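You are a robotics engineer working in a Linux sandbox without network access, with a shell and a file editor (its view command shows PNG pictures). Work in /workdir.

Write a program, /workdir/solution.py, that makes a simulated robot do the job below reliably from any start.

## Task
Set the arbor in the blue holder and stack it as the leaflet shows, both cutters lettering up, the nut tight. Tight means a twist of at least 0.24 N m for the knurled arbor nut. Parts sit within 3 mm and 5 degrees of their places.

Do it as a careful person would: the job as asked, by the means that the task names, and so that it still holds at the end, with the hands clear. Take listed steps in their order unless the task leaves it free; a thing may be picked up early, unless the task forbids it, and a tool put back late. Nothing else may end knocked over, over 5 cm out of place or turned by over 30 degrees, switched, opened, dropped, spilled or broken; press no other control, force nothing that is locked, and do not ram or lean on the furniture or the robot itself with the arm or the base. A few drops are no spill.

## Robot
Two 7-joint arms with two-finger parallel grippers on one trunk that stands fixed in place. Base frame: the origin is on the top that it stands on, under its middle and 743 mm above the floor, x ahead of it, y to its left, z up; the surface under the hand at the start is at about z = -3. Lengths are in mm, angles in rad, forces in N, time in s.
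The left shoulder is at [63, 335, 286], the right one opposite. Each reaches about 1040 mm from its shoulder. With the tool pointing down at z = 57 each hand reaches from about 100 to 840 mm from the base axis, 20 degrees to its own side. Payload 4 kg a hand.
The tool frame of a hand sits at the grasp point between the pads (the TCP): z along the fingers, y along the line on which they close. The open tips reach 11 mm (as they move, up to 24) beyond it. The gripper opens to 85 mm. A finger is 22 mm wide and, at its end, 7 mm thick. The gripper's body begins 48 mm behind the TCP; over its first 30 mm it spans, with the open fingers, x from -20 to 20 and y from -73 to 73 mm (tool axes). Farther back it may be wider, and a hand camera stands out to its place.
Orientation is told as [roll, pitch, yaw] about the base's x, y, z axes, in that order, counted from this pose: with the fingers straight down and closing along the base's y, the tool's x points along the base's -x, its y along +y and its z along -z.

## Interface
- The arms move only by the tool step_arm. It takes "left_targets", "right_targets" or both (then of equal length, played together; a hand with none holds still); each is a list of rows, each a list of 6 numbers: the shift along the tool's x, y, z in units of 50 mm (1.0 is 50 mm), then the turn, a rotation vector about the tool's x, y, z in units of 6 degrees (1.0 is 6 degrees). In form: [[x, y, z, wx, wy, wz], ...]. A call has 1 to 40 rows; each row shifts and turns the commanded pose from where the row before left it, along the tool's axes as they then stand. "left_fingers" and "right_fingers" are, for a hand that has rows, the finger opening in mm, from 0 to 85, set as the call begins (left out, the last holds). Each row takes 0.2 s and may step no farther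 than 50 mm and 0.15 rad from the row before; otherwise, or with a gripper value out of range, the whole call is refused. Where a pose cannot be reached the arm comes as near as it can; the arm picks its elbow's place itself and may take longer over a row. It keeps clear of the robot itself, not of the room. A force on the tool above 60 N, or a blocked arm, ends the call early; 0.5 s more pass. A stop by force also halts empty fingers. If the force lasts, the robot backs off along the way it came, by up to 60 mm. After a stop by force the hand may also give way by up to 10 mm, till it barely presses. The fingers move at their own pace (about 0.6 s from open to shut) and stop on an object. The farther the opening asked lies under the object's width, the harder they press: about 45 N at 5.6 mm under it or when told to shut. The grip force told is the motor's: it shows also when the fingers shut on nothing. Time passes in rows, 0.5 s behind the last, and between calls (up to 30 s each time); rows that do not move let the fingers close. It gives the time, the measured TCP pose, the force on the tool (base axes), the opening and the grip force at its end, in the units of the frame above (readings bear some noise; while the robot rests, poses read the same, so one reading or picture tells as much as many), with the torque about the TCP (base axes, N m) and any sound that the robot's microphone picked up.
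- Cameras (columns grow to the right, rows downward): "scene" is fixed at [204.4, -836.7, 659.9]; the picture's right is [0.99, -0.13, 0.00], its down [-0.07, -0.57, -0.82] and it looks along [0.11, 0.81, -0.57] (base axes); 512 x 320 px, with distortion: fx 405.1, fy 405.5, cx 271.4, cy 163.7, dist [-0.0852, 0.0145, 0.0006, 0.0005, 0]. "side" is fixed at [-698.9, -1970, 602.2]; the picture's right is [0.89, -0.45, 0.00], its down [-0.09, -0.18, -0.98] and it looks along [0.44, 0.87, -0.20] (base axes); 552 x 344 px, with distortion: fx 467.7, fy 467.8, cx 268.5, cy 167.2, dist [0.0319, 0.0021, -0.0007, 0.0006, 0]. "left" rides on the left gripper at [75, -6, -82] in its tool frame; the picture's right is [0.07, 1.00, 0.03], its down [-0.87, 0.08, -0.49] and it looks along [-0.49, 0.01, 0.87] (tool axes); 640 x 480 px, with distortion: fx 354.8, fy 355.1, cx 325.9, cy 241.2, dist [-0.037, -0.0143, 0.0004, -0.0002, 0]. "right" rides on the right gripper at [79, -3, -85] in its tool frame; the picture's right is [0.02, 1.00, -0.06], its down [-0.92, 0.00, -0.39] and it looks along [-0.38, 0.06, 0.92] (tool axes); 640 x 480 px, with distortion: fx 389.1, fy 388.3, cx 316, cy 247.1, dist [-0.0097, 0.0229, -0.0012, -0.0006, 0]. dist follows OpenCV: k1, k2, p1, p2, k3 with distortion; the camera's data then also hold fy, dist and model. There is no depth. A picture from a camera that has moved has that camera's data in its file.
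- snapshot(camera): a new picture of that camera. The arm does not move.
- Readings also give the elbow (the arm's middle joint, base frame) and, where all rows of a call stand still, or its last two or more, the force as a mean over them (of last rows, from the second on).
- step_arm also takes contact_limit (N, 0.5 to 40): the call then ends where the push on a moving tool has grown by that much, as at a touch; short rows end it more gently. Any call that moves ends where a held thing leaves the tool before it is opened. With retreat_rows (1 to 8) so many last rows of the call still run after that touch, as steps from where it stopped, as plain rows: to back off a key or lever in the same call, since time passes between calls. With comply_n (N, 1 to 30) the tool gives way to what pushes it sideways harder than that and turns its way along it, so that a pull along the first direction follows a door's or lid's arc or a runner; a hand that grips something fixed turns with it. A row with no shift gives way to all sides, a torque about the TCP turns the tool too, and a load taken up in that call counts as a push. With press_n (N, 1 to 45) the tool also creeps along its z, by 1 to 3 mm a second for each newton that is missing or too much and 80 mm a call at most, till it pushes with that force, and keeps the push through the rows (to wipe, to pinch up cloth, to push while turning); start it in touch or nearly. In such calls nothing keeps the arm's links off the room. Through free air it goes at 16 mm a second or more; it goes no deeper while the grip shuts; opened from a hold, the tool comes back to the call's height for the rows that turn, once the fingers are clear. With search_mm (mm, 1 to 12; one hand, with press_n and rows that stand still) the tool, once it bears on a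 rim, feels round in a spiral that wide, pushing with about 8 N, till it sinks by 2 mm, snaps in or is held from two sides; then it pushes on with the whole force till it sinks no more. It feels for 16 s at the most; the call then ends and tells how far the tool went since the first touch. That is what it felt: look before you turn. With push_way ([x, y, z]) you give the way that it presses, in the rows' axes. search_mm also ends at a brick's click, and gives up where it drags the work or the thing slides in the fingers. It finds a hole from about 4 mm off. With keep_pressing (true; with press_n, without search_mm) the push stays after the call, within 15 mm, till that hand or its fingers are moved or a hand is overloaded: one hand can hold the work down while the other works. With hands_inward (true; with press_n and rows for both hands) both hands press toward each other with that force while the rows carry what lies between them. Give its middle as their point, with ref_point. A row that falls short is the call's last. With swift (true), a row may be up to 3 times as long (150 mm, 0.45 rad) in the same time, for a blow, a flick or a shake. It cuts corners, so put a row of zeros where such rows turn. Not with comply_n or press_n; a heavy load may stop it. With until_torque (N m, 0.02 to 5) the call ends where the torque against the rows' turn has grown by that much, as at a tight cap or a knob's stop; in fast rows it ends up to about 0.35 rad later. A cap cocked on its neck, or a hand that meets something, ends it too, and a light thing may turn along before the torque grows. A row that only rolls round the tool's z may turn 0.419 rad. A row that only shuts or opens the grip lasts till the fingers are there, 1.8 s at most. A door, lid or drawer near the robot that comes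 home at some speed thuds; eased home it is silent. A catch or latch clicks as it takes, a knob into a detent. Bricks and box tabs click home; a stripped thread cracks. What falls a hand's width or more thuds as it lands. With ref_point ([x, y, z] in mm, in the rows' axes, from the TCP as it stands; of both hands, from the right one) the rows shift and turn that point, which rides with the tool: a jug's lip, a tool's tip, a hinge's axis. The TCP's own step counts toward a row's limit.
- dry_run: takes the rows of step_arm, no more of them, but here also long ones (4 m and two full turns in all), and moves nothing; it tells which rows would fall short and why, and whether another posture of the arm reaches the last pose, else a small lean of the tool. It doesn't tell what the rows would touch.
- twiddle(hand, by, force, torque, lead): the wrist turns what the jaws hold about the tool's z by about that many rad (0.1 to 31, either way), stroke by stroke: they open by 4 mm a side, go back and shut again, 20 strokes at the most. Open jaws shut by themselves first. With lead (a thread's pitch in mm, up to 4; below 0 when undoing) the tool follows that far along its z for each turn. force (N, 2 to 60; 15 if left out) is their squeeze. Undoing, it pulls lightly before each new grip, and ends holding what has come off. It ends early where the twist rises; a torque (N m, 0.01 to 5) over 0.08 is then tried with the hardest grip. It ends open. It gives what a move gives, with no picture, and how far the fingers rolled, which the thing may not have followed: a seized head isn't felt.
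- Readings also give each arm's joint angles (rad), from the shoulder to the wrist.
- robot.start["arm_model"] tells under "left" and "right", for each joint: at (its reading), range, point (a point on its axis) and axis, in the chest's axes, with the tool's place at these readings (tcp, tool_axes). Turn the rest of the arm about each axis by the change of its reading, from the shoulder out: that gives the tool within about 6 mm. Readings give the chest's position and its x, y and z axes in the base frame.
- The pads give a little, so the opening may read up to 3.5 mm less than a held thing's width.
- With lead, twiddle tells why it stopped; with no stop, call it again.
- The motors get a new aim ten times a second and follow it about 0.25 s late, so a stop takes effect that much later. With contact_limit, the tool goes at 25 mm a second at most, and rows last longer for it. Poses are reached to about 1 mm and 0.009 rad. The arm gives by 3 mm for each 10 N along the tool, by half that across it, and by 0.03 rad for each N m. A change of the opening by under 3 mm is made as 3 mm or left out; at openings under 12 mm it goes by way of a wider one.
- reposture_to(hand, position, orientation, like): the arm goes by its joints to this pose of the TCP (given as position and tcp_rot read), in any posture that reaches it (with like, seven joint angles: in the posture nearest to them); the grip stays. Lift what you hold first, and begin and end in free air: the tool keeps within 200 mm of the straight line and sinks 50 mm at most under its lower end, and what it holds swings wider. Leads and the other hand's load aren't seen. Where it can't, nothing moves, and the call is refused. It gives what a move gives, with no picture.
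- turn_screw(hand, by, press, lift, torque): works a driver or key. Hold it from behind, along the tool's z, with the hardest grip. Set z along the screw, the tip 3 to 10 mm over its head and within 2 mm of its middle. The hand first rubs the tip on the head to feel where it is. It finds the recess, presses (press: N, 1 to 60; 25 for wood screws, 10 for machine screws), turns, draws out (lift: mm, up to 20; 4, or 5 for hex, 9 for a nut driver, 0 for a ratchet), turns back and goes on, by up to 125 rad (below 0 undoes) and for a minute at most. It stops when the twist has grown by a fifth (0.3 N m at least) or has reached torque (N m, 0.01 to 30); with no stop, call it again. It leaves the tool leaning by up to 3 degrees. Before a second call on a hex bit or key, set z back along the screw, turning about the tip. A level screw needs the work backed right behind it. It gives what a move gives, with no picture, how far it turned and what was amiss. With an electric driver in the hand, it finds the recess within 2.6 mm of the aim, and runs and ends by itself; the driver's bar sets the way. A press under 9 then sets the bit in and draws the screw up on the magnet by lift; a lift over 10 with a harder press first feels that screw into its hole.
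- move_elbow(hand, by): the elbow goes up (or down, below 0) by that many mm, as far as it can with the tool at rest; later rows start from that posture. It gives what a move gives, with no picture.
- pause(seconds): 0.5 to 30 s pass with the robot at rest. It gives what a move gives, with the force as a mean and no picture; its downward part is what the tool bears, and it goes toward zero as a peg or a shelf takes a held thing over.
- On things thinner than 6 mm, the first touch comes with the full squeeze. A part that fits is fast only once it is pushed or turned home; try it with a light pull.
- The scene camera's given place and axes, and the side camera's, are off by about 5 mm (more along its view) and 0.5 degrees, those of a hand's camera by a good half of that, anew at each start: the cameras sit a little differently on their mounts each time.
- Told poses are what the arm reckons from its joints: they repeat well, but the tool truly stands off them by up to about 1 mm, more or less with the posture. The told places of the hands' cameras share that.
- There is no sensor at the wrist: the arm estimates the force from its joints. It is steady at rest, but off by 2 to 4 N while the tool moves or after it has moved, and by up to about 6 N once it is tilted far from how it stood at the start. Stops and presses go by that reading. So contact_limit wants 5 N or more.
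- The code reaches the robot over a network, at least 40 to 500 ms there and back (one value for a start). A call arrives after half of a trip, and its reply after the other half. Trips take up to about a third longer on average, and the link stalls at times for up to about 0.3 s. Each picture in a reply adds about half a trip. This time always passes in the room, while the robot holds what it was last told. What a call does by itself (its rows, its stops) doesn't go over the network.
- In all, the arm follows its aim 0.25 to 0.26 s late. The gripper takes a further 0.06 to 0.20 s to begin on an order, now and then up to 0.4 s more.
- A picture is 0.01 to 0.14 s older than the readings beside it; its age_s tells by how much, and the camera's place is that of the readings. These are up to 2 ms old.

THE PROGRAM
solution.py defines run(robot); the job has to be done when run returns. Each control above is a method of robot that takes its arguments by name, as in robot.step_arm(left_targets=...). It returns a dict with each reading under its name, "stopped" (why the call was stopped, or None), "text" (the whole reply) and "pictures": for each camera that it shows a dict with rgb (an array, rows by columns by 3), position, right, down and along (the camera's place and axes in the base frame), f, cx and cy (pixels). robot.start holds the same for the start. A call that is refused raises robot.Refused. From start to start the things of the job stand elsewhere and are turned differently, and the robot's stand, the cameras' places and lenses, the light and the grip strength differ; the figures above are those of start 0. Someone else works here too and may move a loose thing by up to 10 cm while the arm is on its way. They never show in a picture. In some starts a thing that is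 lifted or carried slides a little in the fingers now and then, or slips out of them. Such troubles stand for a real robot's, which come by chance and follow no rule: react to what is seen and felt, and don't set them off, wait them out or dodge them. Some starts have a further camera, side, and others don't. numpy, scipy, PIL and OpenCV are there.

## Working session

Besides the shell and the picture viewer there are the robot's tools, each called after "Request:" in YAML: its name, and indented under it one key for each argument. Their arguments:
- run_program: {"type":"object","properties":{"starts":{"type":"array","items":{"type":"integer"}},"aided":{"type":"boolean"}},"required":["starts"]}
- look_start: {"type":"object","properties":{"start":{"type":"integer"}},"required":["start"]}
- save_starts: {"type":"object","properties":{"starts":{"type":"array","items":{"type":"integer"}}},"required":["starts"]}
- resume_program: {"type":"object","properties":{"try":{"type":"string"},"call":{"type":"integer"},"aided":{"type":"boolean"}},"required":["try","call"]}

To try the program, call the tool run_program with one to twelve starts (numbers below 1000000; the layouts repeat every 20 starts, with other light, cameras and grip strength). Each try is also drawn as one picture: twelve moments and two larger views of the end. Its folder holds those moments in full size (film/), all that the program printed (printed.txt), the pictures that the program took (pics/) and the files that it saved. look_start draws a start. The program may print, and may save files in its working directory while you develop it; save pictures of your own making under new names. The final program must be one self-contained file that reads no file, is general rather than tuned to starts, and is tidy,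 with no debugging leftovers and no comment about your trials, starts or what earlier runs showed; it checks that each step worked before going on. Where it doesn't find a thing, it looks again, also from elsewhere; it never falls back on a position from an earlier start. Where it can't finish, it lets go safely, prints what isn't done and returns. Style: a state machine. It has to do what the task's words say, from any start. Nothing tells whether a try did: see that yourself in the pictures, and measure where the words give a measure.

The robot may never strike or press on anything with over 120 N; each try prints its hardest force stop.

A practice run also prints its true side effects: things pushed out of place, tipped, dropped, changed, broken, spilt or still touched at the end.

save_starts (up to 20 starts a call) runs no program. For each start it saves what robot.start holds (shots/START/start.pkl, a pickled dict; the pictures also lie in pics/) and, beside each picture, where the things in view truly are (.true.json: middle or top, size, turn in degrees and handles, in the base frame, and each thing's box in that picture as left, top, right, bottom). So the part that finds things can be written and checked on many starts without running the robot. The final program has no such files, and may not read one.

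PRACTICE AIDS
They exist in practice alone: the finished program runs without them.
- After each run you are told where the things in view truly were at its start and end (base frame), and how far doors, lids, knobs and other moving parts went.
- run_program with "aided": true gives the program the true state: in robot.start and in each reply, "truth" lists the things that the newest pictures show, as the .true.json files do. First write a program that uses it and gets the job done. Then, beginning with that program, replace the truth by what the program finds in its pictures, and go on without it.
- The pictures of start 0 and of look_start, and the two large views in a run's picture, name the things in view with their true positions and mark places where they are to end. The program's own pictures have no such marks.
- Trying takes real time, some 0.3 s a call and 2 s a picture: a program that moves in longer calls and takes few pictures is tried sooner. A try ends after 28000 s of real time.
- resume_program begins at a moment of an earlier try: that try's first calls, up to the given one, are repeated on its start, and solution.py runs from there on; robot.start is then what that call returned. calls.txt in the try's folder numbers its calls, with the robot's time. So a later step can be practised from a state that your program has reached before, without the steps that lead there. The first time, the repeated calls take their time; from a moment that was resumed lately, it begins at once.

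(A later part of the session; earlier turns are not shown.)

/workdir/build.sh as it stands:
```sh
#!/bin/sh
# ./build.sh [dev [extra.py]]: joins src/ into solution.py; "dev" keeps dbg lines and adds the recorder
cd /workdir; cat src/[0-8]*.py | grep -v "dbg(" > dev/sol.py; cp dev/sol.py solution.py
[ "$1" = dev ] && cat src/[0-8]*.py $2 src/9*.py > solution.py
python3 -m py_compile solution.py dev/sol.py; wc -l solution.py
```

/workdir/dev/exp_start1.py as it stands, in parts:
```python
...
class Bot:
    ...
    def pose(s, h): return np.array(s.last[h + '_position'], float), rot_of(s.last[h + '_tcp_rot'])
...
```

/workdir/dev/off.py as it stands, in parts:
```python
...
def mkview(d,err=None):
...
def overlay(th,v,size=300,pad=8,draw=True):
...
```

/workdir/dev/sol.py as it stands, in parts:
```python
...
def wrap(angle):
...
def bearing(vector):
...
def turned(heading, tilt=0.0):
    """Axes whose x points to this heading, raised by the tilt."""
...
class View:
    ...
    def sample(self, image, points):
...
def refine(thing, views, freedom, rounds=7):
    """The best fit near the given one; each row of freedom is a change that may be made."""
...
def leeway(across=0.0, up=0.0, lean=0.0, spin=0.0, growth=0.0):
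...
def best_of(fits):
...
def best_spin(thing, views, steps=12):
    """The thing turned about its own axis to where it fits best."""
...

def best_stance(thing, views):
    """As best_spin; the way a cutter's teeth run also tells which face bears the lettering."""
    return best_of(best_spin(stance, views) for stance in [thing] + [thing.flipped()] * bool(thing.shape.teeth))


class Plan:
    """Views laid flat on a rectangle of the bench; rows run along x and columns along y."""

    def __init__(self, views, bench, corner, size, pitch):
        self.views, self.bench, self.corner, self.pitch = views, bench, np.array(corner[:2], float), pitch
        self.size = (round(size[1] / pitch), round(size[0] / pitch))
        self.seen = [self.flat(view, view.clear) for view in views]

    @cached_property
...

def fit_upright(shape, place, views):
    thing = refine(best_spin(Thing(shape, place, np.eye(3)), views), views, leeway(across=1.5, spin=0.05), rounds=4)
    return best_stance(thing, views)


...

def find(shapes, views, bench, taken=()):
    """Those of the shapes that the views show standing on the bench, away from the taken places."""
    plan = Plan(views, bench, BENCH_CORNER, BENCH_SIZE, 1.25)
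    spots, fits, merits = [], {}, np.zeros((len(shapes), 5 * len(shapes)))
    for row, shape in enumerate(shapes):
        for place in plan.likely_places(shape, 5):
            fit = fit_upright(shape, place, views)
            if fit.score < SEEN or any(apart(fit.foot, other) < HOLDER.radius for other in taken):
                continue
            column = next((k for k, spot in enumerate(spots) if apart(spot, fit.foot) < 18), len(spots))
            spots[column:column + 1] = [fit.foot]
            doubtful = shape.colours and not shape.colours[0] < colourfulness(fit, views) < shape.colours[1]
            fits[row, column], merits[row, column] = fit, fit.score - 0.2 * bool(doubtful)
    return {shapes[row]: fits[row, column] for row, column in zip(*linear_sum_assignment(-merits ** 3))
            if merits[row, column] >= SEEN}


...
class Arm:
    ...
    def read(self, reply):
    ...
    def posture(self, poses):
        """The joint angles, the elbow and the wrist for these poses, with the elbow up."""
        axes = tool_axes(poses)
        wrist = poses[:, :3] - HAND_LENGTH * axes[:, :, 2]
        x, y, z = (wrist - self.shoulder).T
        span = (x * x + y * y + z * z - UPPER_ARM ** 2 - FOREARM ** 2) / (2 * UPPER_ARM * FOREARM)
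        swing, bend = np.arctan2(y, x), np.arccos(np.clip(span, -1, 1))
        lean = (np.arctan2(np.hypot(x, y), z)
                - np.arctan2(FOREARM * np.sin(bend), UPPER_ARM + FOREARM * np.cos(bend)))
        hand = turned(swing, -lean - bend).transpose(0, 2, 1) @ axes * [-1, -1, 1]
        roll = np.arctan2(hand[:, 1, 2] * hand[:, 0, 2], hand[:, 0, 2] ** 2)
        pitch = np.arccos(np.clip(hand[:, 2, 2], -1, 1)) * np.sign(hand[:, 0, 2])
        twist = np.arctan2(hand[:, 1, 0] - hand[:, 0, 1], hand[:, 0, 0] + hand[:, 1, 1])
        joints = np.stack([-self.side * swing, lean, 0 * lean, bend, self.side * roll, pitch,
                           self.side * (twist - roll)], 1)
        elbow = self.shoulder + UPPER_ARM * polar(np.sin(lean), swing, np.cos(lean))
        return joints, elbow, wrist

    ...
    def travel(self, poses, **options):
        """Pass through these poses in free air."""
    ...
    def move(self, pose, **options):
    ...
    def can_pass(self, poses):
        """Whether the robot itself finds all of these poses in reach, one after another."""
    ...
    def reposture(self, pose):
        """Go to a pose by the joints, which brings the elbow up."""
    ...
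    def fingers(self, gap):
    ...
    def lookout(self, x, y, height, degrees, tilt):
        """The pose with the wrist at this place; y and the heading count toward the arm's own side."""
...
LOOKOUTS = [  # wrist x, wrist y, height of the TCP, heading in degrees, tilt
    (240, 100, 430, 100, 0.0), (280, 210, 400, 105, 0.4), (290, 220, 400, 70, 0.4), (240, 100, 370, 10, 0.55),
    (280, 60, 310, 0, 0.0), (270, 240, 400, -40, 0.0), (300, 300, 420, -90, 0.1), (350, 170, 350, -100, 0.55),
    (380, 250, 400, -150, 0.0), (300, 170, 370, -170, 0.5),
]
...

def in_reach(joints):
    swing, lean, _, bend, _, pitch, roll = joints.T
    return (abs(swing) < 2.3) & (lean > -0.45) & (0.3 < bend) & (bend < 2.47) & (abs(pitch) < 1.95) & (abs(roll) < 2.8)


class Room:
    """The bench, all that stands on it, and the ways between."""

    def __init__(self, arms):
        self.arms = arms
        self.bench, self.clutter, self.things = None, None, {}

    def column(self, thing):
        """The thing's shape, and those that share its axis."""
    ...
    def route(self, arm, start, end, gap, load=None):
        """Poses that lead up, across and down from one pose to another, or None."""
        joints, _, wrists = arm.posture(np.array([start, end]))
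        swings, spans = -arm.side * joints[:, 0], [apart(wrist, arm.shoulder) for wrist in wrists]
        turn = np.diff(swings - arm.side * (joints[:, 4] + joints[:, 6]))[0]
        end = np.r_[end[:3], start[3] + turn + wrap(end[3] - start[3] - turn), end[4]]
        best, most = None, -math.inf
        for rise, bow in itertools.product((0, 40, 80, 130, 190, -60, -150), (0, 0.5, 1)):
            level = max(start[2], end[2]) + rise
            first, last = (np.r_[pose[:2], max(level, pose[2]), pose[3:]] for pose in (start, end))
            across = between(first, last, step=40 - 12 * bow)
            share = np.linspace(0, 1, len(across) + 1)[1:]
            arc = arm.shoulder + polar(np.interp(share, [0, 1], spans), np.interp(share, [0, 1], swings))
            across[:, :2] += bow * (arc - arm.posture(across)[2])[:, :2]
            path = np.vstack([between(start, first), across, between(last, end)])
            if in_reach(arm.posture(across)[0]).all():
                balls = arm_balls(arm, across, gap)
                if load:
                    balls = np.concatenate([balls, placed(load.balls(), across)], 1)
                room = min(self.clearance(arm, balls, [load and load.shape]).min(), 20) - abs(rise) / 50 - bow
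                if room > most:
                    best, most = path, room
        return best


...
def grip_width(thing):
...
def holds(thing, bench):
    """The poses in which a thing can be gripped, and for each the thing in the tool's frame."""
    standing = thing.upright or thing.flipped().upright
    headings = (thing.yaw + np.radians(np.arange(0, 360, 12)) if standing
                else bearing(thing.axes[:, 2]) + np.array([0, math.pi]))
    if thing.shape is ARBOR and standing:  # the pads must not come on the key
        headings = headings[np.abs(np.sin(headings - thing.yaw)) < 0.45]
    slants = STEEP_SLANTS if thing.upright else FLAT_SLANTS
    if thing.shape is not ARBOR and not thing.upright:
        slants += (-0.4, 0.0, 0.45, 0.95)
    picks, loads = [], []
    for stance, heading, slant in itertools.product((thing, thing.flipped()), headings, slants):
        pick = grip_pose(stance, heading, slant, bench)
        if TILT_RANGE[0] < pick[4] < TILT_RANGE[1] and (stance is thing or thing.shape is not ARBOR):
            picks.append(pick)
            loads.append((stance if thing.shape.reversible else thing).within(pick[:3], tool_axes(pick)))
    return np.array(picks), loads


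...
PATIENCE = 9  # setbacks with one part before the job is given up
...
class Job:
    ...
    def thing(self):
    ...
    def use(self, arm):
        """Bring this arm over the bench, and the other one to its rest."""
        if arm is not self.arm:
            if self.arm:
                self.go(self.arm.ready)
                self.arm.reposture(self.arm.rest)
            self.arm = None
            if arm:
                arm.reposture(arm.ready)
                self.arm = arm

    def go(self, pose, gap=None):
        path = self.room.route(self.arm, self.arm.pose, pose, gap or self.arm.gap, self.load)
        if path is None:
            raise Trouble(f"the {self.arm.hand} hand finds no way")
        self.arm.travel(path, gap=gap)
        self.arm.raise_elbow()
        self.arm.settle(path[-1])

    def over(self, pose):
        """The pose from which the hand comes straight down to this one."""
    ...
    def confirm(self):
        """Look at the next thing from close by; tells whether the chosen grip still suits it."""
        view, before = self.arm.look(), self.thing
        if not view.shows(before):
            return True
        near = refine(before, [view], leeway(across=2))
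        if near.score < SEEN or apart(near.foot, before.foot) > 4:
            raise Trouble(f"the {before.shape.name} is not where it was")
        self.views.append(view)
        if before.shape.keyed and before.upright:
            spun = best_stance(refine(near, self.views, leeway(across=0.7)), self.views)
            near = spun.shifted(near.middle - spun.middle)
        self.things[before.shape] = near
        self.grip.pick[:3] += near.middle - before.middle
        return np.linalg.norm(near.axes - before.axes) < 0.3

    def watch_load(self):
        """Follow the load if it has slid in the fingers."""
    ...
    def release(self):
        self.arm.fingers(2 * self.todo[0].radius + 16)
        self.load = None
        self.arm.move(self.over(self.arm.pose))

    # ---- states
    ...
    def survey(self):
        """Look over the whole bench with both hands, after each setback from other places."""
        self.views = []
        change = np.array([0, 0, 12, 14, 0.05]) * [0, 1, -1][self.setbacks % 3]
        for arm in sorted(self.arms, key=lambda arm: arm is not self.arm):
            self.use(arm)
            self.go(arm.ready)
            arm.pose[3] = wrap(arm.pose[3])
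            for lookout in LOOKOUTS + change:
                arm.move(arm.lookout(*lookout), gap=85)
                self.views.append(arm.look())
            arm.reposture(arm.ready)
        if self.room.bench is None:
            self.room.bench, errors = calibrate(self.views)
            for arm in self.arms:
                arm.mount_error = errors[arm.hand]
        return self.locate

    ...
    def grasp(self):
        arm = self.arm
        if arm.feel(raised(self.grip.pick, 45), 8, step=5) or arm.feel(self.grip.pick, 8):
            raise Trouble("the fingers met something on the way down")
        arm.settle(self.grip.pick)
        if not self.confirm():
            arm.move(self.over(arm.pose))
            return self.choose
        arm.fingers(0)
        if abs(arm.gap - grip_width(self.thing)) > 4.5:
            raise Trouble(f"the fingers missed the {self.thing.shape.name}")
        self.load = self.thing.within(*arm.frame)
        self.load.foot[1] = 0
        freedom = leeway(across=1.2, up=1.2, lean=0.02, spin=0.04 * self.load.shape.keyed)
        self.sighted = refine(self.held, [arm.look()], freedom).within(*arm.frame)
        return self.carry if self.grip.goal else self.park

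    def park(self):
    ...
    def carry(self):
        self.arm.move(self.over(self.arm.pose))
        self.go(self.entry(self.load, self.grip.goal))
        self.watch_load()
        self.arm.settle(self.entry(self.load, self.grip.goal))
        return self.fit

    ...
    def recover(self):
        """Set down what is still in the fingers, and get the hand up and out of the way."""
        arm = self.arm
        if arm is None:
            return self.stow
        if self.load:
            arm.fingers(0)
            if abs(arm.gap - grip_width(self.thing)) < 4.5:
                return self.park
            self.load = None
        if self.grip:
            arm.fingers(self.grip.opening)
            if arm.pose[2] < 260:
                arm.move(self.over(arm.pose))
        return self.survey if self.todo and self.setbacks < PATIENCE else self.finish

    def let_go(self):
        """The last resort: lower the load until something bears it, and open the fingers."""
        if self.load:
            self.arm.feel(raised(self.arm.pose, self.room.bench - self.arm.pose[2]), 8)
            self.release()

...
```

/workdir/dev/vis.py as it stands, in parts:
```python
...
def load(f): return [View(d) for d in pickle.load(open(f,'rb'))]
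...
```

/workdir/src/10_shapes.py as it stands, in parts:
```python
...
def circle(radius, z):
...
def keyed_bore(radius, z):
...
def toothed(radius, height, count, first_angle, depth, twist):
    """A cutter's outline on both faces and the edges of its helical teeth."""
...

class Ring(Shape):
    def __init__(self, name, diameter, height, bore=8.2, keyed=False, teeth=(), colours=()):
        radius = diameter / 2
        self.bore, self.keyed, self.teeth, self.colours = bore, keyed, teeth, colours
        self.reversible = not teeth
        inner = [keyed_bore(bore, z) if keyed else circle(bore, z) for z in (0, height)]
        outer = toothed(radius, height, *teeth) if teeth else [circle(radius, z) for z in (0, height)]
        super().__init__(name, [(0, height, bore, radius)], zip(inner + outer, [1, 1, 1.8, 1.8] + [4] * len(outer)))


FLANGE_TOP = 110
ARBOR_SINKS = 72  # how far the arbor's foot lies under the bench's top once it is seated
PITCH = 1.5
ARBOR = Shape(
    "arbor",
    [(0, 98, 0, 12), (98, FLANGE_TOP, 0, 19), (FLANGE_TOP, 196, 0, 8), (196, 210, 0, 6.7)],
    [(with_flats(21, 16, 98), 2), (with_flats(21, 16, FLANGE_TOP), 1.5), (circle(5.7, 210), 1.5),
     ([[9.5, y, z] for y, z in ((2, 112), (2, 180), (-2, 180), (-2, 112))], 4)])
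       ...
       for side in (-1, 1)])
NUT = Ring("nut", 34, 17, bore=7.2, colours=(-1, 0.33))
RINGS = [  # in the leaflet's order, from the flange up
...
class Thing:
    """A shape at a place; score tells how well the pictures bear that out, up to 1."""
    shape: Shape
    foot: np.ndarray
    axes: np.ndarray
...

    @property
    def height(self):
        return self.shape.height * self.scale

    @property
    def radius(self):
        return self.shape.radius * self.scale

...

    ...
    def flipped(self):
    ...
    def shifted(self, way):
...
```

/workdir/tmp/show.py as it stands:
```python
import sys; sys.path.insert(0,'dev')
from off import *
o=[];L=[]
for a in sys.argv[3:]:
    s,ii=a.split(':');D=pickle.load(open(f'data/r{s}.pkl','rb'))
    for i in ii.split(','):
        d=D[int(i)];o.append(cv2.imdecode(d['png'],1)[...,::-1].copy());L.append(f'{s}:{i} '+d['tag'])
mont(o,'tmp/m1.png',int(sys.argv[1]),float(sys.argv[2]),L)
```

Request:
run_program:
  starts: [25]
  aided: true

```text
start 25: the program ran to its end; ended at 704 s after 341 calls; force stops 0; side effects: none; picture: runs/019_start25/film.png
truly, at the start (base frame, mm): stub arbor middle [284.0, 186.0, 104.0], turned 35.0 degrees; short collar middle [305.0, -97.0, 5.0], turned 39.0 degrees; large slab cutter middle [411.0, -39.0, 12.0], turned 36.0 degrees; long collar middle [195.0, -44.0, 9.0], turned 87.0 degrees; small slab cutter middle [475.0, 101.0, 9.0], turned 111.0 degrees; running bush middle [548.0, 130.0, 6.0], turned -41.0 degrees; knurled arbor nut middle [202.0, 69.0, 8.0], turned -27.0 degrees; arbor block middle [384.0, 350.0, 26.0], turned -61.0 degrees; leaflet middle [692.0, 179.0, 126.0], turned -96.0 degrees; anti-seize paste tin middle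 [745.0, 552.0, 29.0], turned 53.0 degrees
truly, at the end (base frame, mm): 
large cutter the large cutter is not where it was
long collar the right hand did not arrive: out of reach
rec the right hand did not arrive: out of reach
small cutter the right hand did not arrive: out of reach
large cutter the large cutter is not where it was
real 592 pics 99
```

```bash
cd /workdir && cat > get.sh <<'E'
#!/bin/sh
# ./get.sh prefix runs...: copies logs and shots to data/r<prefix><start>
p=$1; shift
for n in "$@"; do for d in /workdir/runs/${n}_start*; do s=${d##*start}; cp $(find $d -name shots.pkl) /workdir/data/r$p$s.pkl; cp $(find $d -name log.txt) /workdir/data/r$p$s.log; done; done
E
chmod +x get.sh; ./get.sh a 019; grep -v "^   t" data/ra25.log | grep -v "^dry every" | grep -vE "^STATE (choose|appr|grasp)" | cut -c1-150 | awk '/^   shot/{printf "%s ",$2; next}{print}'; grep -B4 "TROUBLE.*reach" data/ra25.log | cut -c1-250
```

```text
STATE stow arbor
STATE survey arbor
0 1 2 3 4 5 6 7 8 9 10 11 12 13 14 15 16 17 18 19 CAL -1.0309337992090368 {'left': array([ 2.72,  1.13, -6.17, -0.  ,  0.  ,  0.  ]), 'right': array([-0.84, -0.45, -2.38,  0.  ,  0.01, -0.  ])}
STATE locate arbor
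FOUND arbor [282.45 186.05  -1.03] True 36 0.54
FOUND short collar [303.57 -97.85  -1.03] True 39 0.54
FOUND large cutter [409.3  -39.73  -1.03] True 36 0.48
FOUND long collar [193.54 -44.48  -1.03] True 85 0.57
FOUND small cutter [473.02 100.44  -1.03] True 110 0.41
FOUND running bush [546.37 129.84  -1.03] True -127 0.53
FOUND nut [200.64  68.43  -1.03] True 147 0.59
FOUND holder [363.79 109.07  -1.03] True -97 0.55
GRIP right 63 [308.76 -93.58  27.49   0.69  -0.4 ] 54.0 via the bench
20 NEAR [303.42 -98.67  10.97] 0.61
21 NEAR [303.73 -99.58  10.97] 0.6
22 BASE [-1.43  0.97  2.09] [ 0.91 -0.38  0.84] 0.61
STATE park short collar
23 LOAD [ 0.46 -0.55 -0.18] [ 0.18 -1.    2.22] 0.51 0.56 
24 LOAD [-0.02 -0.63  0.97] [-1.18 -1.44 -2.87] 0.43 0.54 SLID
PARK [ 0.79 -0.09 -2.13]
GRIP right 58 [408.58 -46.88  25.2    1.47   1.17] 76.0 via the bench
25 NEAR [410.23 -39.79  23.97] 0.43
26 NEAR [410.53 -39.8   23.97] 0.26
TROUBLE the large cutter is not where it was
STATE recover large cutter
GRIP right 63 [196.85 -38.63  27.49   7.34  -0.4 ] 54.0 via the bench
27 NEAR [195.3  -43.87  17.97] 0.54
28 NEAR [195.9  -44.16  17.97] 0.48
29 BASE [-2.01  0.31  2.38] [ 1.1   0.64 -1.29] 0.61
STATE park long collar
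30 LOAD [ 0.01  0.11 -0.26] [-1.32 -0.35 -3.27] 0.63 0.65 
TROUBLE the right hand did not arrive: out of reach
STATE recover long collar
STATE park long collar
31 LOAD [-0.65  0.04  0.17] [-0.97  0.23 -0.82] 0.59 0.6 
TROUBLE the right hand did not arrive: out of reach
dry right hand would fall short: row 16, 17, 18, 19, 20 (row 16: the arm would meet the robot's body; short by 3.0 mm and 0.07 rad; another posture of
dry right hand would fall short: row 17, 18, 19, 20 (row 17: the arm would meet the robot's body; short by 9.0 mm and 0.175 rad; another posture of th
dry right hand would fall short: row 2, 3, 4, 5, 6, 7, 8, 9, 10, 11, 12, 13 (row 2: the arm would meet the robot's body; short by 82.0 mm and 0.489 ra
dry right hand would fall short: row 17, 18, 19, 20, 21 (row 17: the arm would meet the robot's body; short by 6.0 mm and 0.122 rad; another posture o
dry right hand would fall short: row 19, 20, 21, 22 (row 19: the arm would meet the robot's body; short by 16.0 mm and 0.367 rad; another posture of t
dry right hand would fall short: row 15, 16, 17, 18, 19 (row 15: the arm would meet the robot's body; short by 3.0 mm and 0.052 rad; another posture o
dry right hand would fall short: row 2, 3, 4, 5, 6, 7, 8, 9, 10, 11, 12, 13 (row 2: the arm would meet the robot's body; short by 76.0 mm and 0.506 ra
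TROUBLE the right hand did not arrive: out of reach
STATE recover small cutter
dry right hand would fall short: row 19, 20, 21, 22 (row 19: the arm would meet the robot's body; short by 32.0 mm and 0.506 rad; another posture of t
dry right hand would fall short: row 15, 16, 17, 18, 19 (row 15: the arm would meet the robot's body; short by 18.0 mm and 0.227 rad; another posture 
dry right hand would fall short: row 17, 18, 19, 20 (row 17: the arm would meet the robot's body; short by 35.0 mm and 0.506 rad; another posture of t
dry right hand would fall short: row 17, 18, 19, 20 (row 17: the arm would meet the robot's body; short by 21.0 mm and 0.314 rad; another posture of t
dry right hand would fall short: row 19, 20, 21, 22 (row 19: the arm would meet the robot's body; short by 23.0 mm and 0.384 rad; another posture of t
dry right hand would fall short: row 15, 16, 17, 18 (row 15: the arm would meet the robot's body; short by 29.0 mm and 0.367 rad; another posture of t
GRIP left 65 [540.73 126.65  26.9    3.66  -0.4 ] 60.0 via the bench
32 NEAR [547.22 130.13  12.97] 0.56
33 NEAR [547.62 130.32  12.97] 0.49
34 BASE [-2.57  0.85  2.53] [-0.28 -1.43  0.12] 0.55
STATE park running bush
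35 LOAD [-0.73 -0.21  1.78] [ 0.75  0.29 -0.3 ] 0.52 0.56 
36 LOAD [-0.73  0.12  0.92] [ 0.86  0.41 -0.34] 0.49 0.51 
PARK [0.21 0.66 0.83]
GRIP left 63 [204.15  62.99  26.9    5.29  -0.4 ] 60.0 via the bench
37 NEAR [200.62  68.61  15.97] 0.64
38 NEAR [201.35  68.11  15.97] 0.61
39 BASE [ 1.63  0.7  -2.18] [-0.46  0.06  0.2 ] 0.56
STATE park nut
40 LOAD [ 2.01 -0.37 -2.35] [-0.03  0.49  0.  ] 0.49 0.52 
41 LOAD [-1.3  -0.21  1.29] [ 0.17 -0.87 -0.06] 0.49 0.49 
PARK [ 0.01 -1.14  0.36]
STATE survey nut
42 43 44 45 46 47 48 49 50 51 52 53 54 55 56 57 58 59 60 61 GRIP left 40 [536.23 -96.48  25.57   4.19   0.  ] 54.0 via the bench
62 NEAR [538.79 -97.43  12.97] 0.54
63 NEAR [539.1  -97.74  12.97] 0.38
64 BASE [-3.02  0.68  2.78] [-5.36  1.26  1.83] 0.44
STATE park short collar
65 LOAD [-1.21 -0.05  1.7 ] [-1.33  1.55 -1.11] 0.46 0.52 
66 LOAD [-0.88 -0.01  0.87] [-1.6   1.18 -1.28] 0.49 0.53 
PARK [ 0.41  0.36 -0.  ]
GRIP left 63 [414.01 -43.95  30.39   5.45  -0.4 ] 76.0 via the bench
67 NEAR [409.27 -39.3   23.97] 0.26
68 NEAR [409.85 -39.74  23.97] 0.26
TROUBLE the large cutter is not where it was
STATE recover large cutter
GRIP left 64 [475.19  94.61  26.82   5.07  -0.4 ] 66.0 via the bench
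69 NEAR [473.67 100.82  18.97] 0.27
70 NEAR [473.79 100.3   18.97] 0.28
71 BASE [-1.17  0.69  1.08] [-1.37  2.23 -3.44] 0.37
STATE park small cutter
72 LOAD [ 0.87  0.15 -0.95] [-0.61 -0.04 -0.95] 0.33 0.35 
73 LOAD [ 1.41 -0.14 -1.2 ] [-0.33 -0.3  -1.3 ] 0.34 0.37 
PARK [0.44 0.45 0.27]
GRIP left 20 [ 462.54 -139.58   26.55    0.69   -0.62] 60.0 via the bench
74 NEAR [ 442.3  -158.02   15.96] 0.37
75 NEAR [ 440.74 -160.14   15.96] 0.49
76 BASE [ 2.24  0.68 -2.28] [-0.22  0.57 -0.32] 0.62
STATE park nut
77 LOAD [-0.29  0.02 -0.44] [0.03 0.23 0.04] 0.5 0.51 
78 LOAD [ 0.98 -0.5  -0.88] [0.13 1.04 0.17] 0.58 0.61 
PARK [-0.75 -0.68 -3.24]
STATE survey nut
79 80 81 82 83 84 85 86 87 88 89 90 91 92 93 94 95 96 97 98    t226.4 r [197.6 -38.3 188.9] [1.051, -0.397] lean 0.005 g 27.9 F [ 1.6  0.1 -1.7] T [ 0.    0.12 -0.18] q [ 1.79  0.66  1.09  1.77  2.7  -1.46 -2.64]  
   shot 30
LOAD [ 0.01  0.11 -0.26] [-1.32 -0.35 -3.27] 0.63 0.65 
   t229.7 r [231.9 -17.7 228.1] [0.284, 0.173] lean 0.004 g 27.9 F [1.5 0.9 0.3] T [-0.13  0.19 -0.1 ] q [ 2.27  0.79  1.87  2.03  2.37 -1.27 -3.03]  
TROUBLE the right hand did not arrive: out of reach
--
   t232.6 r [232.  -17.5 313.9] [0.284, 0.173] lean 0.004 g 27.9 F [ 1.6  0.9 -0.6] T [-0.12  0.24  0.03] q [ 2.29  0.78  2.05  1.83  2.45 -1.53 -3.04]  
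   shot 31
LOAD [-0.65  0.04  0.17] [-0.97  0.23 -0.82] 0.59 0.6 
   t234.1 r [233.2 -18.1 311.2] [0.258, 0.187] lean -0.007 g 27.9 F [ 1.5  0.4 -1.2] T [-0.14  0.14  0.07] q [ 2.29  0.79  2.07  1.85  2.44 -1.52 -3.06]  
TROUBLE the right hand did not arrive: out of reach
--
dry right hand would fall short: row 19, 20, 21, 22 (row 19: the arm would meet the robot's body; short by 16.0 mm and 0.367 rad; another posture of the arm reaches the last pose)
dry right hand would fall short: row 15, 16, 17, 18, 19 (row 15: the arm would meet the robot's body; short by 3.0 mm and 0.052 rad; another posture of the arm reaches the last pose)
dry right hand would fall short: row 2, 3, 4, 5, 6, 7, 8, 9, 10, 11, 12, 13 (row 2: the arm would meet the robot's body; short by 76.0 mm and 0.506 rad; another posture of the arm reaches the last pose)
   t237.0 r [233.2 -17.7 324. ] [0.259, 0.192] lean 0.000 g 27.9 F [ 1.8 -0.7 -0.2] T [ 0.08  0.27 -0.02] q [ 2.29  0.79  2.08  1.81  2.45 -1.55 -3.07]  
TROUBLE the right hand did not arrive: out of reach
```

View /workdir/runs/019_start25/film.png

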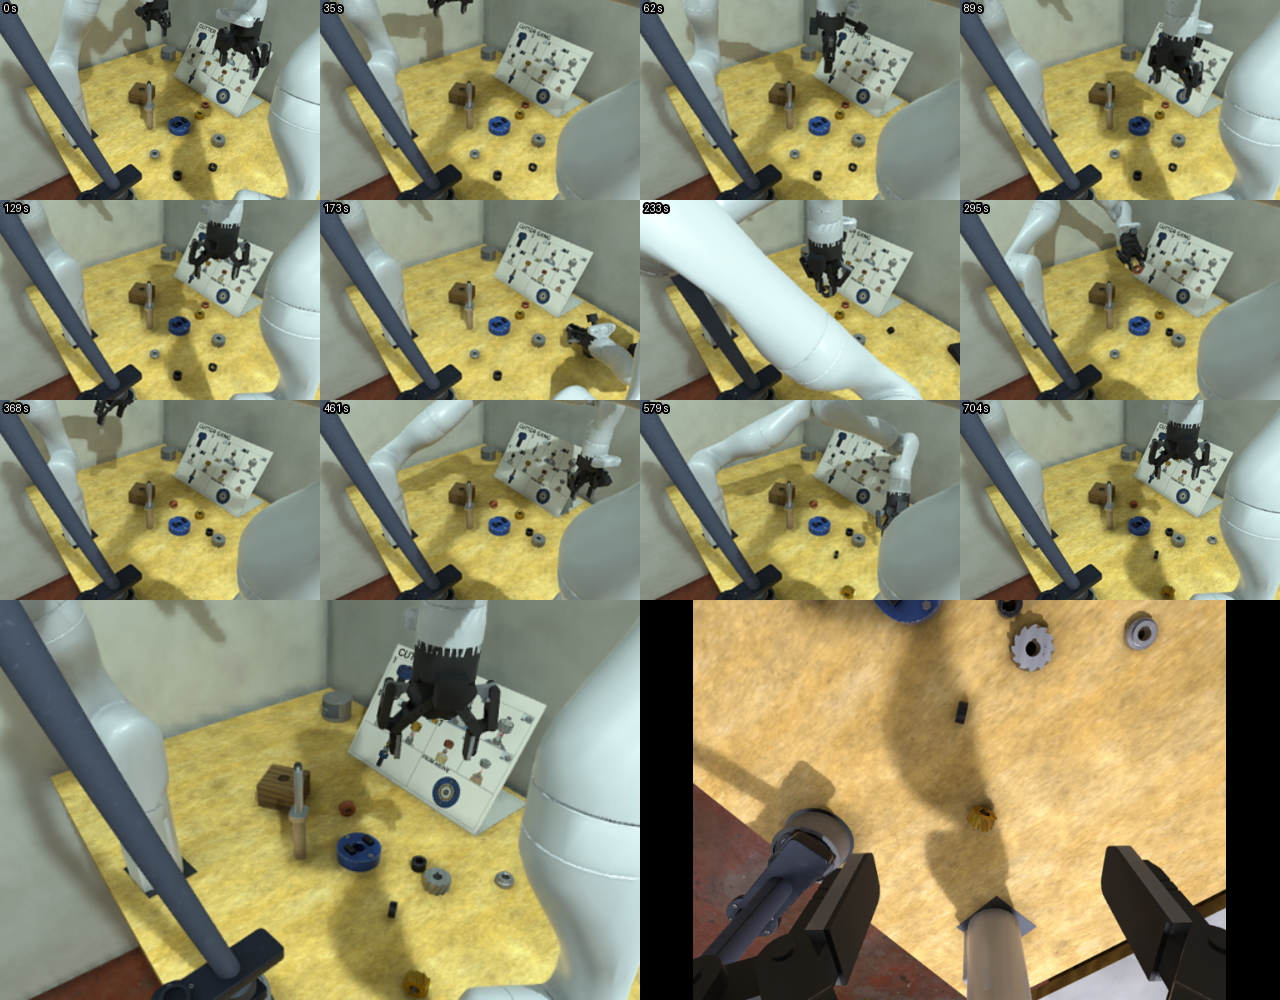

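```bash
cd /workdir; python3 tmp/show.py 3 0.66 a25:74,75,77,73,26,63; awk '/STATE park short/{c++} c>=1' data/ra25.log | grep "^   t" | sed -E 's/lean.* q /q /' | cut -c1-120 | awk 'NR<=42 && NR%2==1'; python3 - <<'E'
import pickle
d=pickle.load(open('/workdir/shots/25/start.pkl','rb'))
print([j['range'] for j in d['arm_model']['left']['joints']] if 'joints' in d['arm_model']['left'] else d['arm_model']['left'])
E
```

```text
   t152.5 r [307.9 -93.9 189.3] [0.69, -0.394] q [ 0.74  0.5   0.    1.67 -0.02  1.36 -0.05]  
   t162.4 r [ 529.  -109.9  187.9] [1.043, 1.169] q [-0.26  0.69 -0.24  2.25  1.22 -0.95 -0.17]  
   t165.0 r [ 528.7 -109.7  188.8] [1.044, 1.177] q [-0.26  0.69 -0.23  2.25  1.21 -0.96 -0.16]  
   t176.2 r [ 529.6 -110.9   17.9] [1.046, 1.194] q [-0.23  1.21 -0.16  2.15  1.09 -1.14  0.28] stopped in row 15 (right
   t179.8 r [ 528.2 -111.4  189.4] [1.047, 1.194] q [-0.28  0.71 -0.25  2.26  1.22 -0.97 -0.13]  
   t184.1 r [408.6 -46.3 189.6] [1.472, 1.173] q [-0.24  0.69 -0.31  2.27  1.58 -0.96 -0.21]  
   t191.4 r [411.5 -46.   71.1] [1.47, 1.171] q [-0.19  1.05 -0.24  2.23  1.44 -0.97  0.16]  
   t198.0 r [409.7 -46.6  25.8] [1.468, 1.171] q [-0.18  1.19 -0.23  2.18  1.42 -0.98  0.27]  
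   t206.0 r [197.7 -38.1 189.2] [1.05, -0.396] q [ 1.51  0.51  0.59  1.76  2.92 -1.36 -2.93]  
   t208.5 r [196.3 -38.1 188.8] [1.059, -0.403] q [ 1.56  0.52  0.65  1.76  2.89 -1.38 -2.89]  
   t219.5 r [197.3 -37.8  27.5] [1.059, -0.394] q [ 1.64  0.92  0.84  1.9   2.48 -1.1  -2.52]  
   t222.0 r [199.  -37.7  28. ] [1.051, -0.403] q [ 1.63  0.93  0.84  1.89  2.48 -1.11 -2.52]  
   t226.4 r [197.6 -38.3 188.9] [1.051, -0.397] q [ 1.79  0.66  1.09  1.77  2.7  -1.46 -2.64]  
   t230.9 r [232.  -17.6 228.2] [0.284, 0.173] q [ 2.27  0.79  1.87  2.03  2.37 -1.27 -3.03]  
   t234.1 r [233.2 -18.1 311.2] [0.258, 0.187] q [ 2.29  0.79  2.07  1.85  2.44 -1.52 -3.06]  
   t238.3 r [233.3 -17.7 323.9] [0.259, 0.192] q [ 2.29  0.79  2.08  1.81  2.45 -1.55 -3.07]  
   t244.0 r [310.3 -49.6 330.4] [0.8, 0.003] q [ 1.88  0.58  1.73  1.64  2.56 -1.6  -2.49]  
   t247.8 r [309.5 -49.8 329.4] [0.8, -0.005] q [ 1.59  0.21  0.92  1.63  2.98 -1.39 -2.99]  
   t263.7 r [ 304.7 -330.4  675.2] [-0.002, 0.599] q [-0.01 -0.31  0.    0.99 -0.01  1.86  0.01]  
   t271.9 l [541.  125.6 188.5] [-2.631, -0.396] q [ 0.51  0.51 -0.14  1.68  0.57  0.87  1.65]  
   t279.4 l [540.4 126.5  71.5] [-2.63, -0.395] q [ 0.58  0.7  -0.04  1.79  0.73  0.6   1.42]  
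{'at': [0.51435, 0.44262, 0.95487, 1.57743, -0.37053, 1.31301, -2.65028], 'range': [[-3.05433, 3.05433], [-2.19911, 2.19911], [-3.05433, 3.05433], [0.03491, 2.53073], [-3.05433, 3.05433], [-2.04204, 2.04204], [-3.05433, 3.05433]], 'point': [[60.0, 330.0, -128.3], [62.6, 334.7, 0.0], [144.2, 295.9, 190.1], [225.0, 246.1, 378.0], [405.2, 335.4, 323.0], [495.6, 383.5, 296.1], [496.0, 383.3, 128.7]], 'axis': [[0.0, 0.0, -1.0], [0.4919, 0.8706, 0.0], [0.3729, -0.2107, 0.9036], [-0.3579, 0.8658, 0.3496], [0.8535, 0.4552, -0.2535], [-0.4708, 0.8823, -0.0008], [0.0017, 0.0, -1.0]], 'slides': [False, False, False, False, False, False, False], 'tcp': [496.3, 383.3, -13.4], 'tool_axes': [[-1.0, 0.0011, -0.0017], [0.0011, 1.0, 0.0], [0.0017, 0.0, -1.0]]}
```

View /workdir/tmp/m1.png

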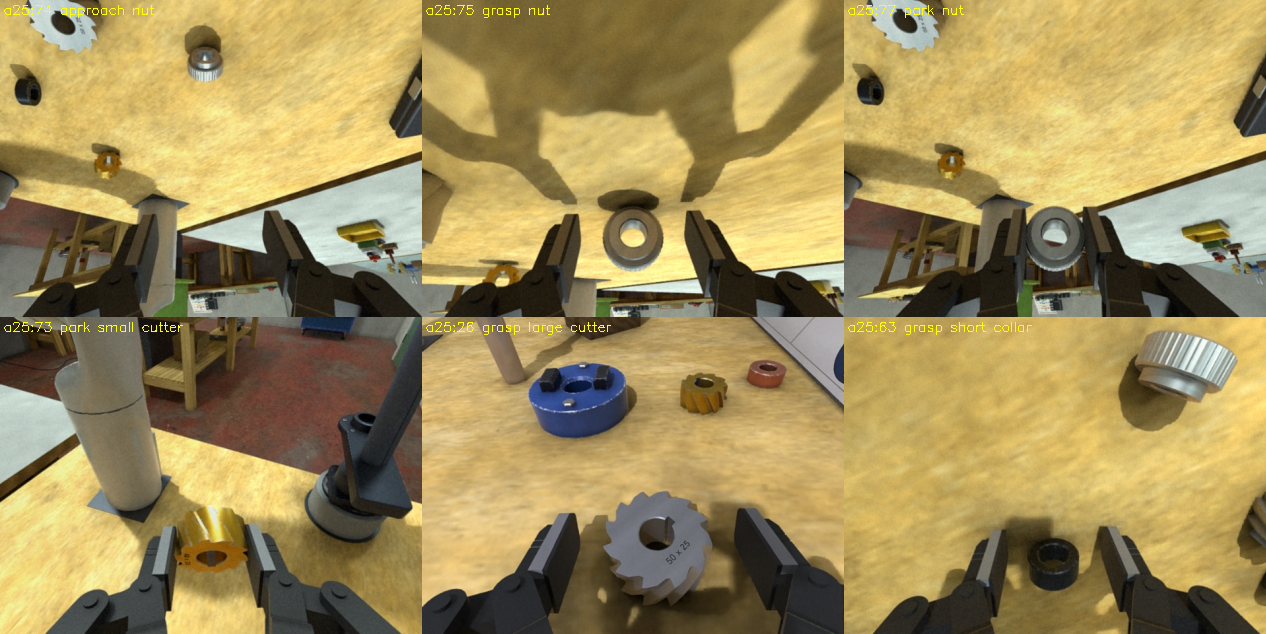

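```bash
cd /workdir && cat > tmp/sub.py <<'E'
def sub(f,a,b,n=1):
    import glob
    f=glob.glob(f'/workdir/src/{f}*')[0]
    s=open(f).read(); assert a in s,(f,a); open(f,'w').write(s.replace(a,b,n))
def between(f,a,b,new):
    import glob
    f=glob.glob(f'/workdir/src/{f}*')[0]
    s=open(f).read(); i=s.index(a); j=s.index(b,i+1) if b else len(s); open(f,'w').write(s[:i]+new+s[j:])
E
PYTHONPATH=tmp python3 - <<'E'
from sub import *
between('10','class Ring','FLANGE_TOP =','''class Ring(Shape):
    def __init__(self, name, diameter, height, bore=8.2, keyed=False, teeth=(), boss=(), colours=()):
        radius = diameter / 2
        self.bore, self.keyed, self.teeth, self.colours = bore, keyed, teeth, colours
        self.reversible = not (teeth or boss)
        tubes = [(0, boss[1], bore, boss[0] / 2), (boss[1], height, bore, radius)] if boss else [(0, height, bore, radius)]
        lines = [(keyed_bore(bore, z) if keyed else circle(bore, z), 1) for z in (0, height)]
        if teeth:
            lines += zip(toothed(radius, height, *teeth), [1.8, 1.8] + [4] * teeth[0])
        else:
            lines += [(circle(tube[3], z), 1.8) for tube in tubes for z in tube[:2]]
        super().__init__(name, tubes, lines)


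''')
sub('10','bore=7.2,','bore=7.2, boss=(25, 5),')
between('30','def best_stance','class Plan','''def stances(thing):
    """The thing, and also upside down where that shows: by the nut's boss and by the run of a cutter's teeth."""
    return [thing] if thing.shape.reversible or thing.shape is ARBOR else [thing, thing.flipped()]


''')
between('30','def fit_upright','def find','''def fit_standing(thing, views):
    """The best fit of a thing that stands on either end at about this place."""
    return best_of(best_spin(refine(best_spin(stance, views), views, leeway(across=1.5, spin=0.05), rounds=4), views)
                   for stance in stances(thing))


def colourfulness(ring, views):
    """How much redder than blue a ring is."""
    wall = ring.middle + circle((ring.shape.bore + ring.radius) / 2, 0) @ ring.axes.T
    colours = np.vstack([view.sample(view.rgb, wall)[view.sample(view.clear, wall) > 0] for view in views]) + 1.0
    return float(np.median(1 - colours[:, 2] / colours[:, 0])) if len(colours) else 0.0


''')
sub('30','fit_upright(shape, place, views)','fit_standing(Thing(shape, place, np.eye(3)), views)')
sub('80','''        if before.shape.keyed and before.upright:
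            spun = best_stance(refine(near, self.views, leeway(across=0.7)), self.views)
''','''        if before.shape.keyed and before.standing:
            spun = fit_standing(near, self.views)
''')
sub('10','''    @property
    def middle''','''    @property
    def standing(self):
        return abs(self.axes[2, 2]) > 0.995

    @property
    def middle''')
sub('60','''    standing = thing.upright or thing.flipped().upright
''','')
sub('60','if standing\n','if thing.standing\n')
sub('60','and standing:','and thing.standing:')
between('40','        roll = np.arctan2(hand[:, 1, 2] *','        elbow = self.shoulder','''        roll, pitch = np.arctan2(hand[:, 1, 2], hand[:, 0, 2]), np.arccos(np.clip(hand[:, 2, 2], -1, 1))
        twist = wrap(np.arctan2(hand[:, 1, 0] - hand[:, 0, 1], hand[:, 0, 0] + hand[:, 1, 1]) - roll)
        joints = np.stack([-self.side * swing, lean, 0 * lean, bend, self.side * roll, pitch, self.side * twist], 1)
''')
between('50','def in_reach','class Room','''def in_reach(joints):
    """Whether postures lie within the joints' ranges and away from a straight wrist."""
    swing, lean, _, bend, roll, pitch, twist = joints.T
    return ((abs(swing) < 2.3) & (lean > -0.45) & (0.3 < bend) & (bend < 2.47) & (abs(roll) < 2.3) & (abs(twist) < 2.8)
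            & (np.interp(abs(roll), [0, 1.2], [0.12, 0.5]) < pitch) & (pitch < 1.95))


''')
sub('50','max(level, pose[2]), pose[3:]] for','max(level, pose[2]), pose[3], min(pose[4], 0.3)] for')
sub('80','''                self.go(self.arm.ready)
                self.arm.reposture(self.arm.rest)''','''                self.come_back()
                self.arm.reposture(self.arm.rest)''')
sub('80','''    def go(self''','''    def come_back(self):
        """Bring the working arm to its ready pose, in its usual posture."""
        arm = self.arm
        path = self.room.route(arm, arm.pose, arm.ready, arm.gap, self.load)
        if path is not None and arm.can_pass(path[::4]):
            arm.travel(path)
        elif arm.pose[2] < 290:
            arm.move(np.r_[arm.pose[:2], arm.ready[2], arm.pose[3:]])
        arm.reposture(arm.ready)

    def go(self''')
sub('80','''            self.go(arm.ready)
            arm.pose[3] = wrap(arm.pose[3])
''','')
between('80','        if self.load:\n            arm.fingers(0)','    def let_go','''        if self.load:
            arm.fingers(0)
            if abs(arm.gap - grip_width(self.thing)) > 4.5:
                self.load = None
        if self.grip and not self.load:
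            arm.fingers(self.grip.opening)
        if self.grip and arm.pose[2] < 250:
            arm.move(self.over(arm.pose))
        self.come_back()
        return self.park if self.load else self.survey if self.todo and self.setbacks < PATIENCE else self.finish

''')
sub('80','''        arm = self.arm
        arm.move(self.over(arm.pose))
        self.watch_load()
''','''        arm = self.arm
        self.watch_load()
''')
sub('80','''        return self.carry if self.grip.goal else self.park
''','''        arm.move(self.over(arm.pose))
        return self.carry if self.grip.goal else self.park
''')
sub('80','''        self.arm.move(self.over(self.arm.pose))
        self.go(self.entry''','''        self.go(self.entry''')
E
./build.sh dev
cat > tmp/c3.py <<'E'
import sys; sys.path.insert(0,'dev')
from off import *
D=pickle.load(open('data/ra25.pkl','rb'))
class R: start=pickle.load(open('shots/25/start.pkl','rb'))
a=Arm(R,'left')
for k in (0,1,-1):
    P=[a.ready]+[a.lookout(*l) for l in LOOKOUTS+np.array([0,0,12,14,.05])*k]
    J=a.posture(np.vstack([between(p,q) for p,q in zip(P,P[1:])]))[0]
    print(k,J.min(0),J.max(0),in_reach(J).mean())
t=[t for t in D[75]['truth'] if 'nut' in t['name']][0];print(t)
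V=[mkview(D[i]) for i in (62,63,74,75)]
h=D[75]['R'][:,1];h=bearing(h)+math.pi/2
best=None
for s in (1,-1):
    th=Thing(NUT,np.zeros(3),turned(h,s*math.pi/2));th=th.shifted(t['centre']-th.middle)
    th=refine(th,V,leeway(1.5,1.5,.05),rounds=10);print(s,th.score,th.middle)
    if best is None or th.score>best.score:best=th
for d in (23,24,25,26,27):
    print(d,[round(np.mean([refine(replace(best,shape=Ring('nut',34,17,bore=7.2,boss=(d,hb))),[v],leeway(.5,.5,.02)).score for v in V]),3) for hb in (3,4,5,6,7)])
o=[overlay(refine(best,[v],leeway(.5,.5,.02)),v) for v in V]
for i in (35,36,23,24):
    im=cv2.imdecode(D[i]['png'],1)[...,::-1];o.append(cv2.resize(im[240:440,220:420],(300,300),interpolation=cv2.INTER_CUBIC))
cv2.imwrite('tmp/m1.png',np.vstack([np.hstack(o[:4]),np.hstack(o[4:])]))
E
export OMP_NUM_THREADS=1 OPENBLAS_NUM_THREADS=1; python3 tmp/c3.py
```

```text
1314 solution.py
0 [ 0.12 -0.21 -0.    1.51 -0.57  1.12 -2.65] [ 0.91  0.15 -0.    1.84  0.54  1.8   2.42] 1.0
1 [ 0.12 -0.21 -0.    1.47 -0.59  1.02 -2.89] [ 0.91  0.15 -0.    1.83  0.62  1.91  2.17] 0.9634146341463414
-1 [ 0.12 -0.21 -0.    1.55 -0.53  1.02 -2.41] [ 0.91  0.15 -0.    1.85  0.44  1.74  2.67] 1.0Traceback (most recent call last):
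  File "/workdir/tmp/c3.py", line 10, in <module>
    t=[t for t in D[75]['truth'] if 'nut' in t['name']][0];print(t)
      ~~~~~~~~~~~~~~~~~~~~~~~~~~~~~~~~~~~~~~~~~~~~~~~~~^^^
IndexError: list index out of range
```

View /workdir/tmp/m1.png

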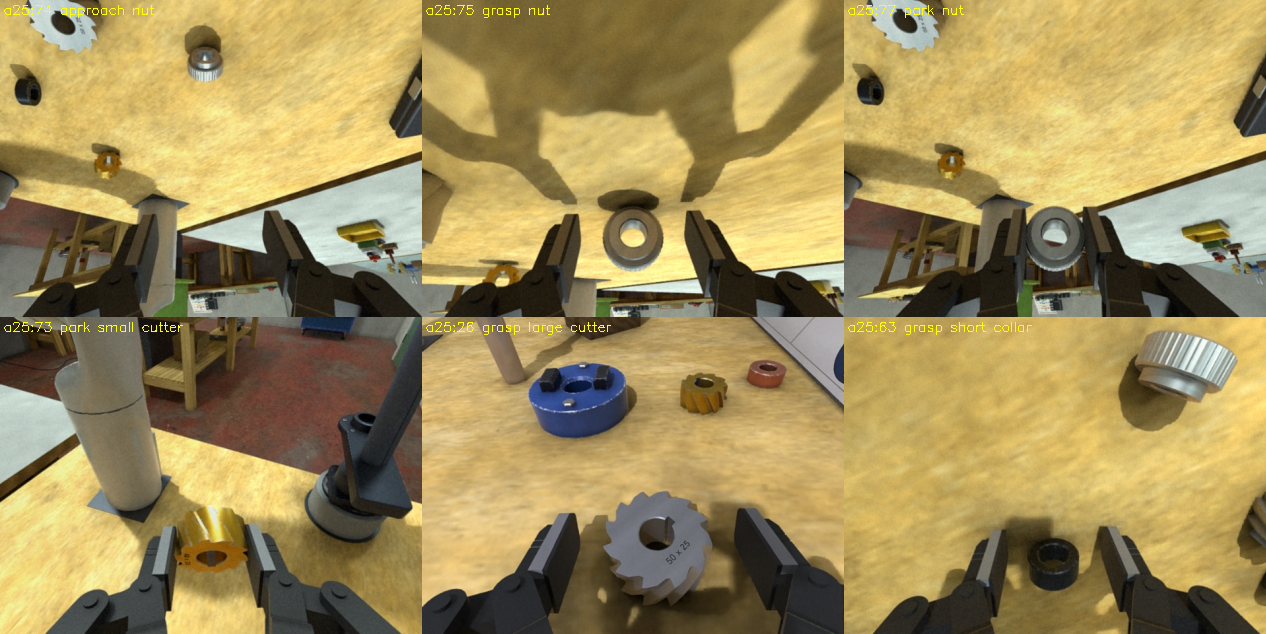

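```bash
cd /workdir && sed -i "s/^t=\[t for t in D\[75\].*/t={'centre':np.array([440.7,-160.1,16])+polar(8.5,.69)};print([len(d['truth'] or []) for d in D])/" tmp/c3.py; export OMP_NUM_THREADS=1 OPENBLAS_NUM_THREADS=1; python3 tmp/c3.py | tail -8
```

```text
[7, 8, 8, 9, 8, 8, 8, 7, 9, 7, 7, 7, 7, 7, 7, 7, 7, 7, 7, 7, 7, 7, 7, 7, 8, 9, 9, 7, 8, 8, 7, 7, 0, 0, 0, 0, 0, 0, 0, 0, 0, 0, 0, 0, 0, 0, 0, 0, 0, 0, 0, 0, 0, 0, 0, 0, 0, 0, 0, 0, 0, 0, 0, 0, 0, 0, 0, 0, 0, 0, 0, 0, 0, 0, 0, 0, 0, 0, 0, 0, 0, 0, 0, 0, 0, 0, 0, 0, 0, 0, 0, 0, 0, 0, 0, 0, 0, 0, 0]
1 0.413499311158109 [ 449.93 -152.21   17.05]
-1 0.3154687965162591 [ 447.63 -153.95   15.26]
23 [np.float64(0.39), np.float64(0.407), np.float64(0.449), np.float64(0.494), np.float64(0.454)]
24 [np.float64(0.405), np.float64(0.426), np.float64(0.478), np.float64(0.514), np.float64(0.464)]
25 [np.float64(0.426), np.float64(0.444), np.float64(0.507), np.float64(0.541), np.float64(0.485)]
26 [np.float64(0.457), np.float64(0.472), np.float64(0.542), np.float64(0.567), np.float64(0.489)]
27 [np.float64(0.442), np.float64(0.452), np.float64(0.508), np.float64(0.525), np.float64(0.444)]
```

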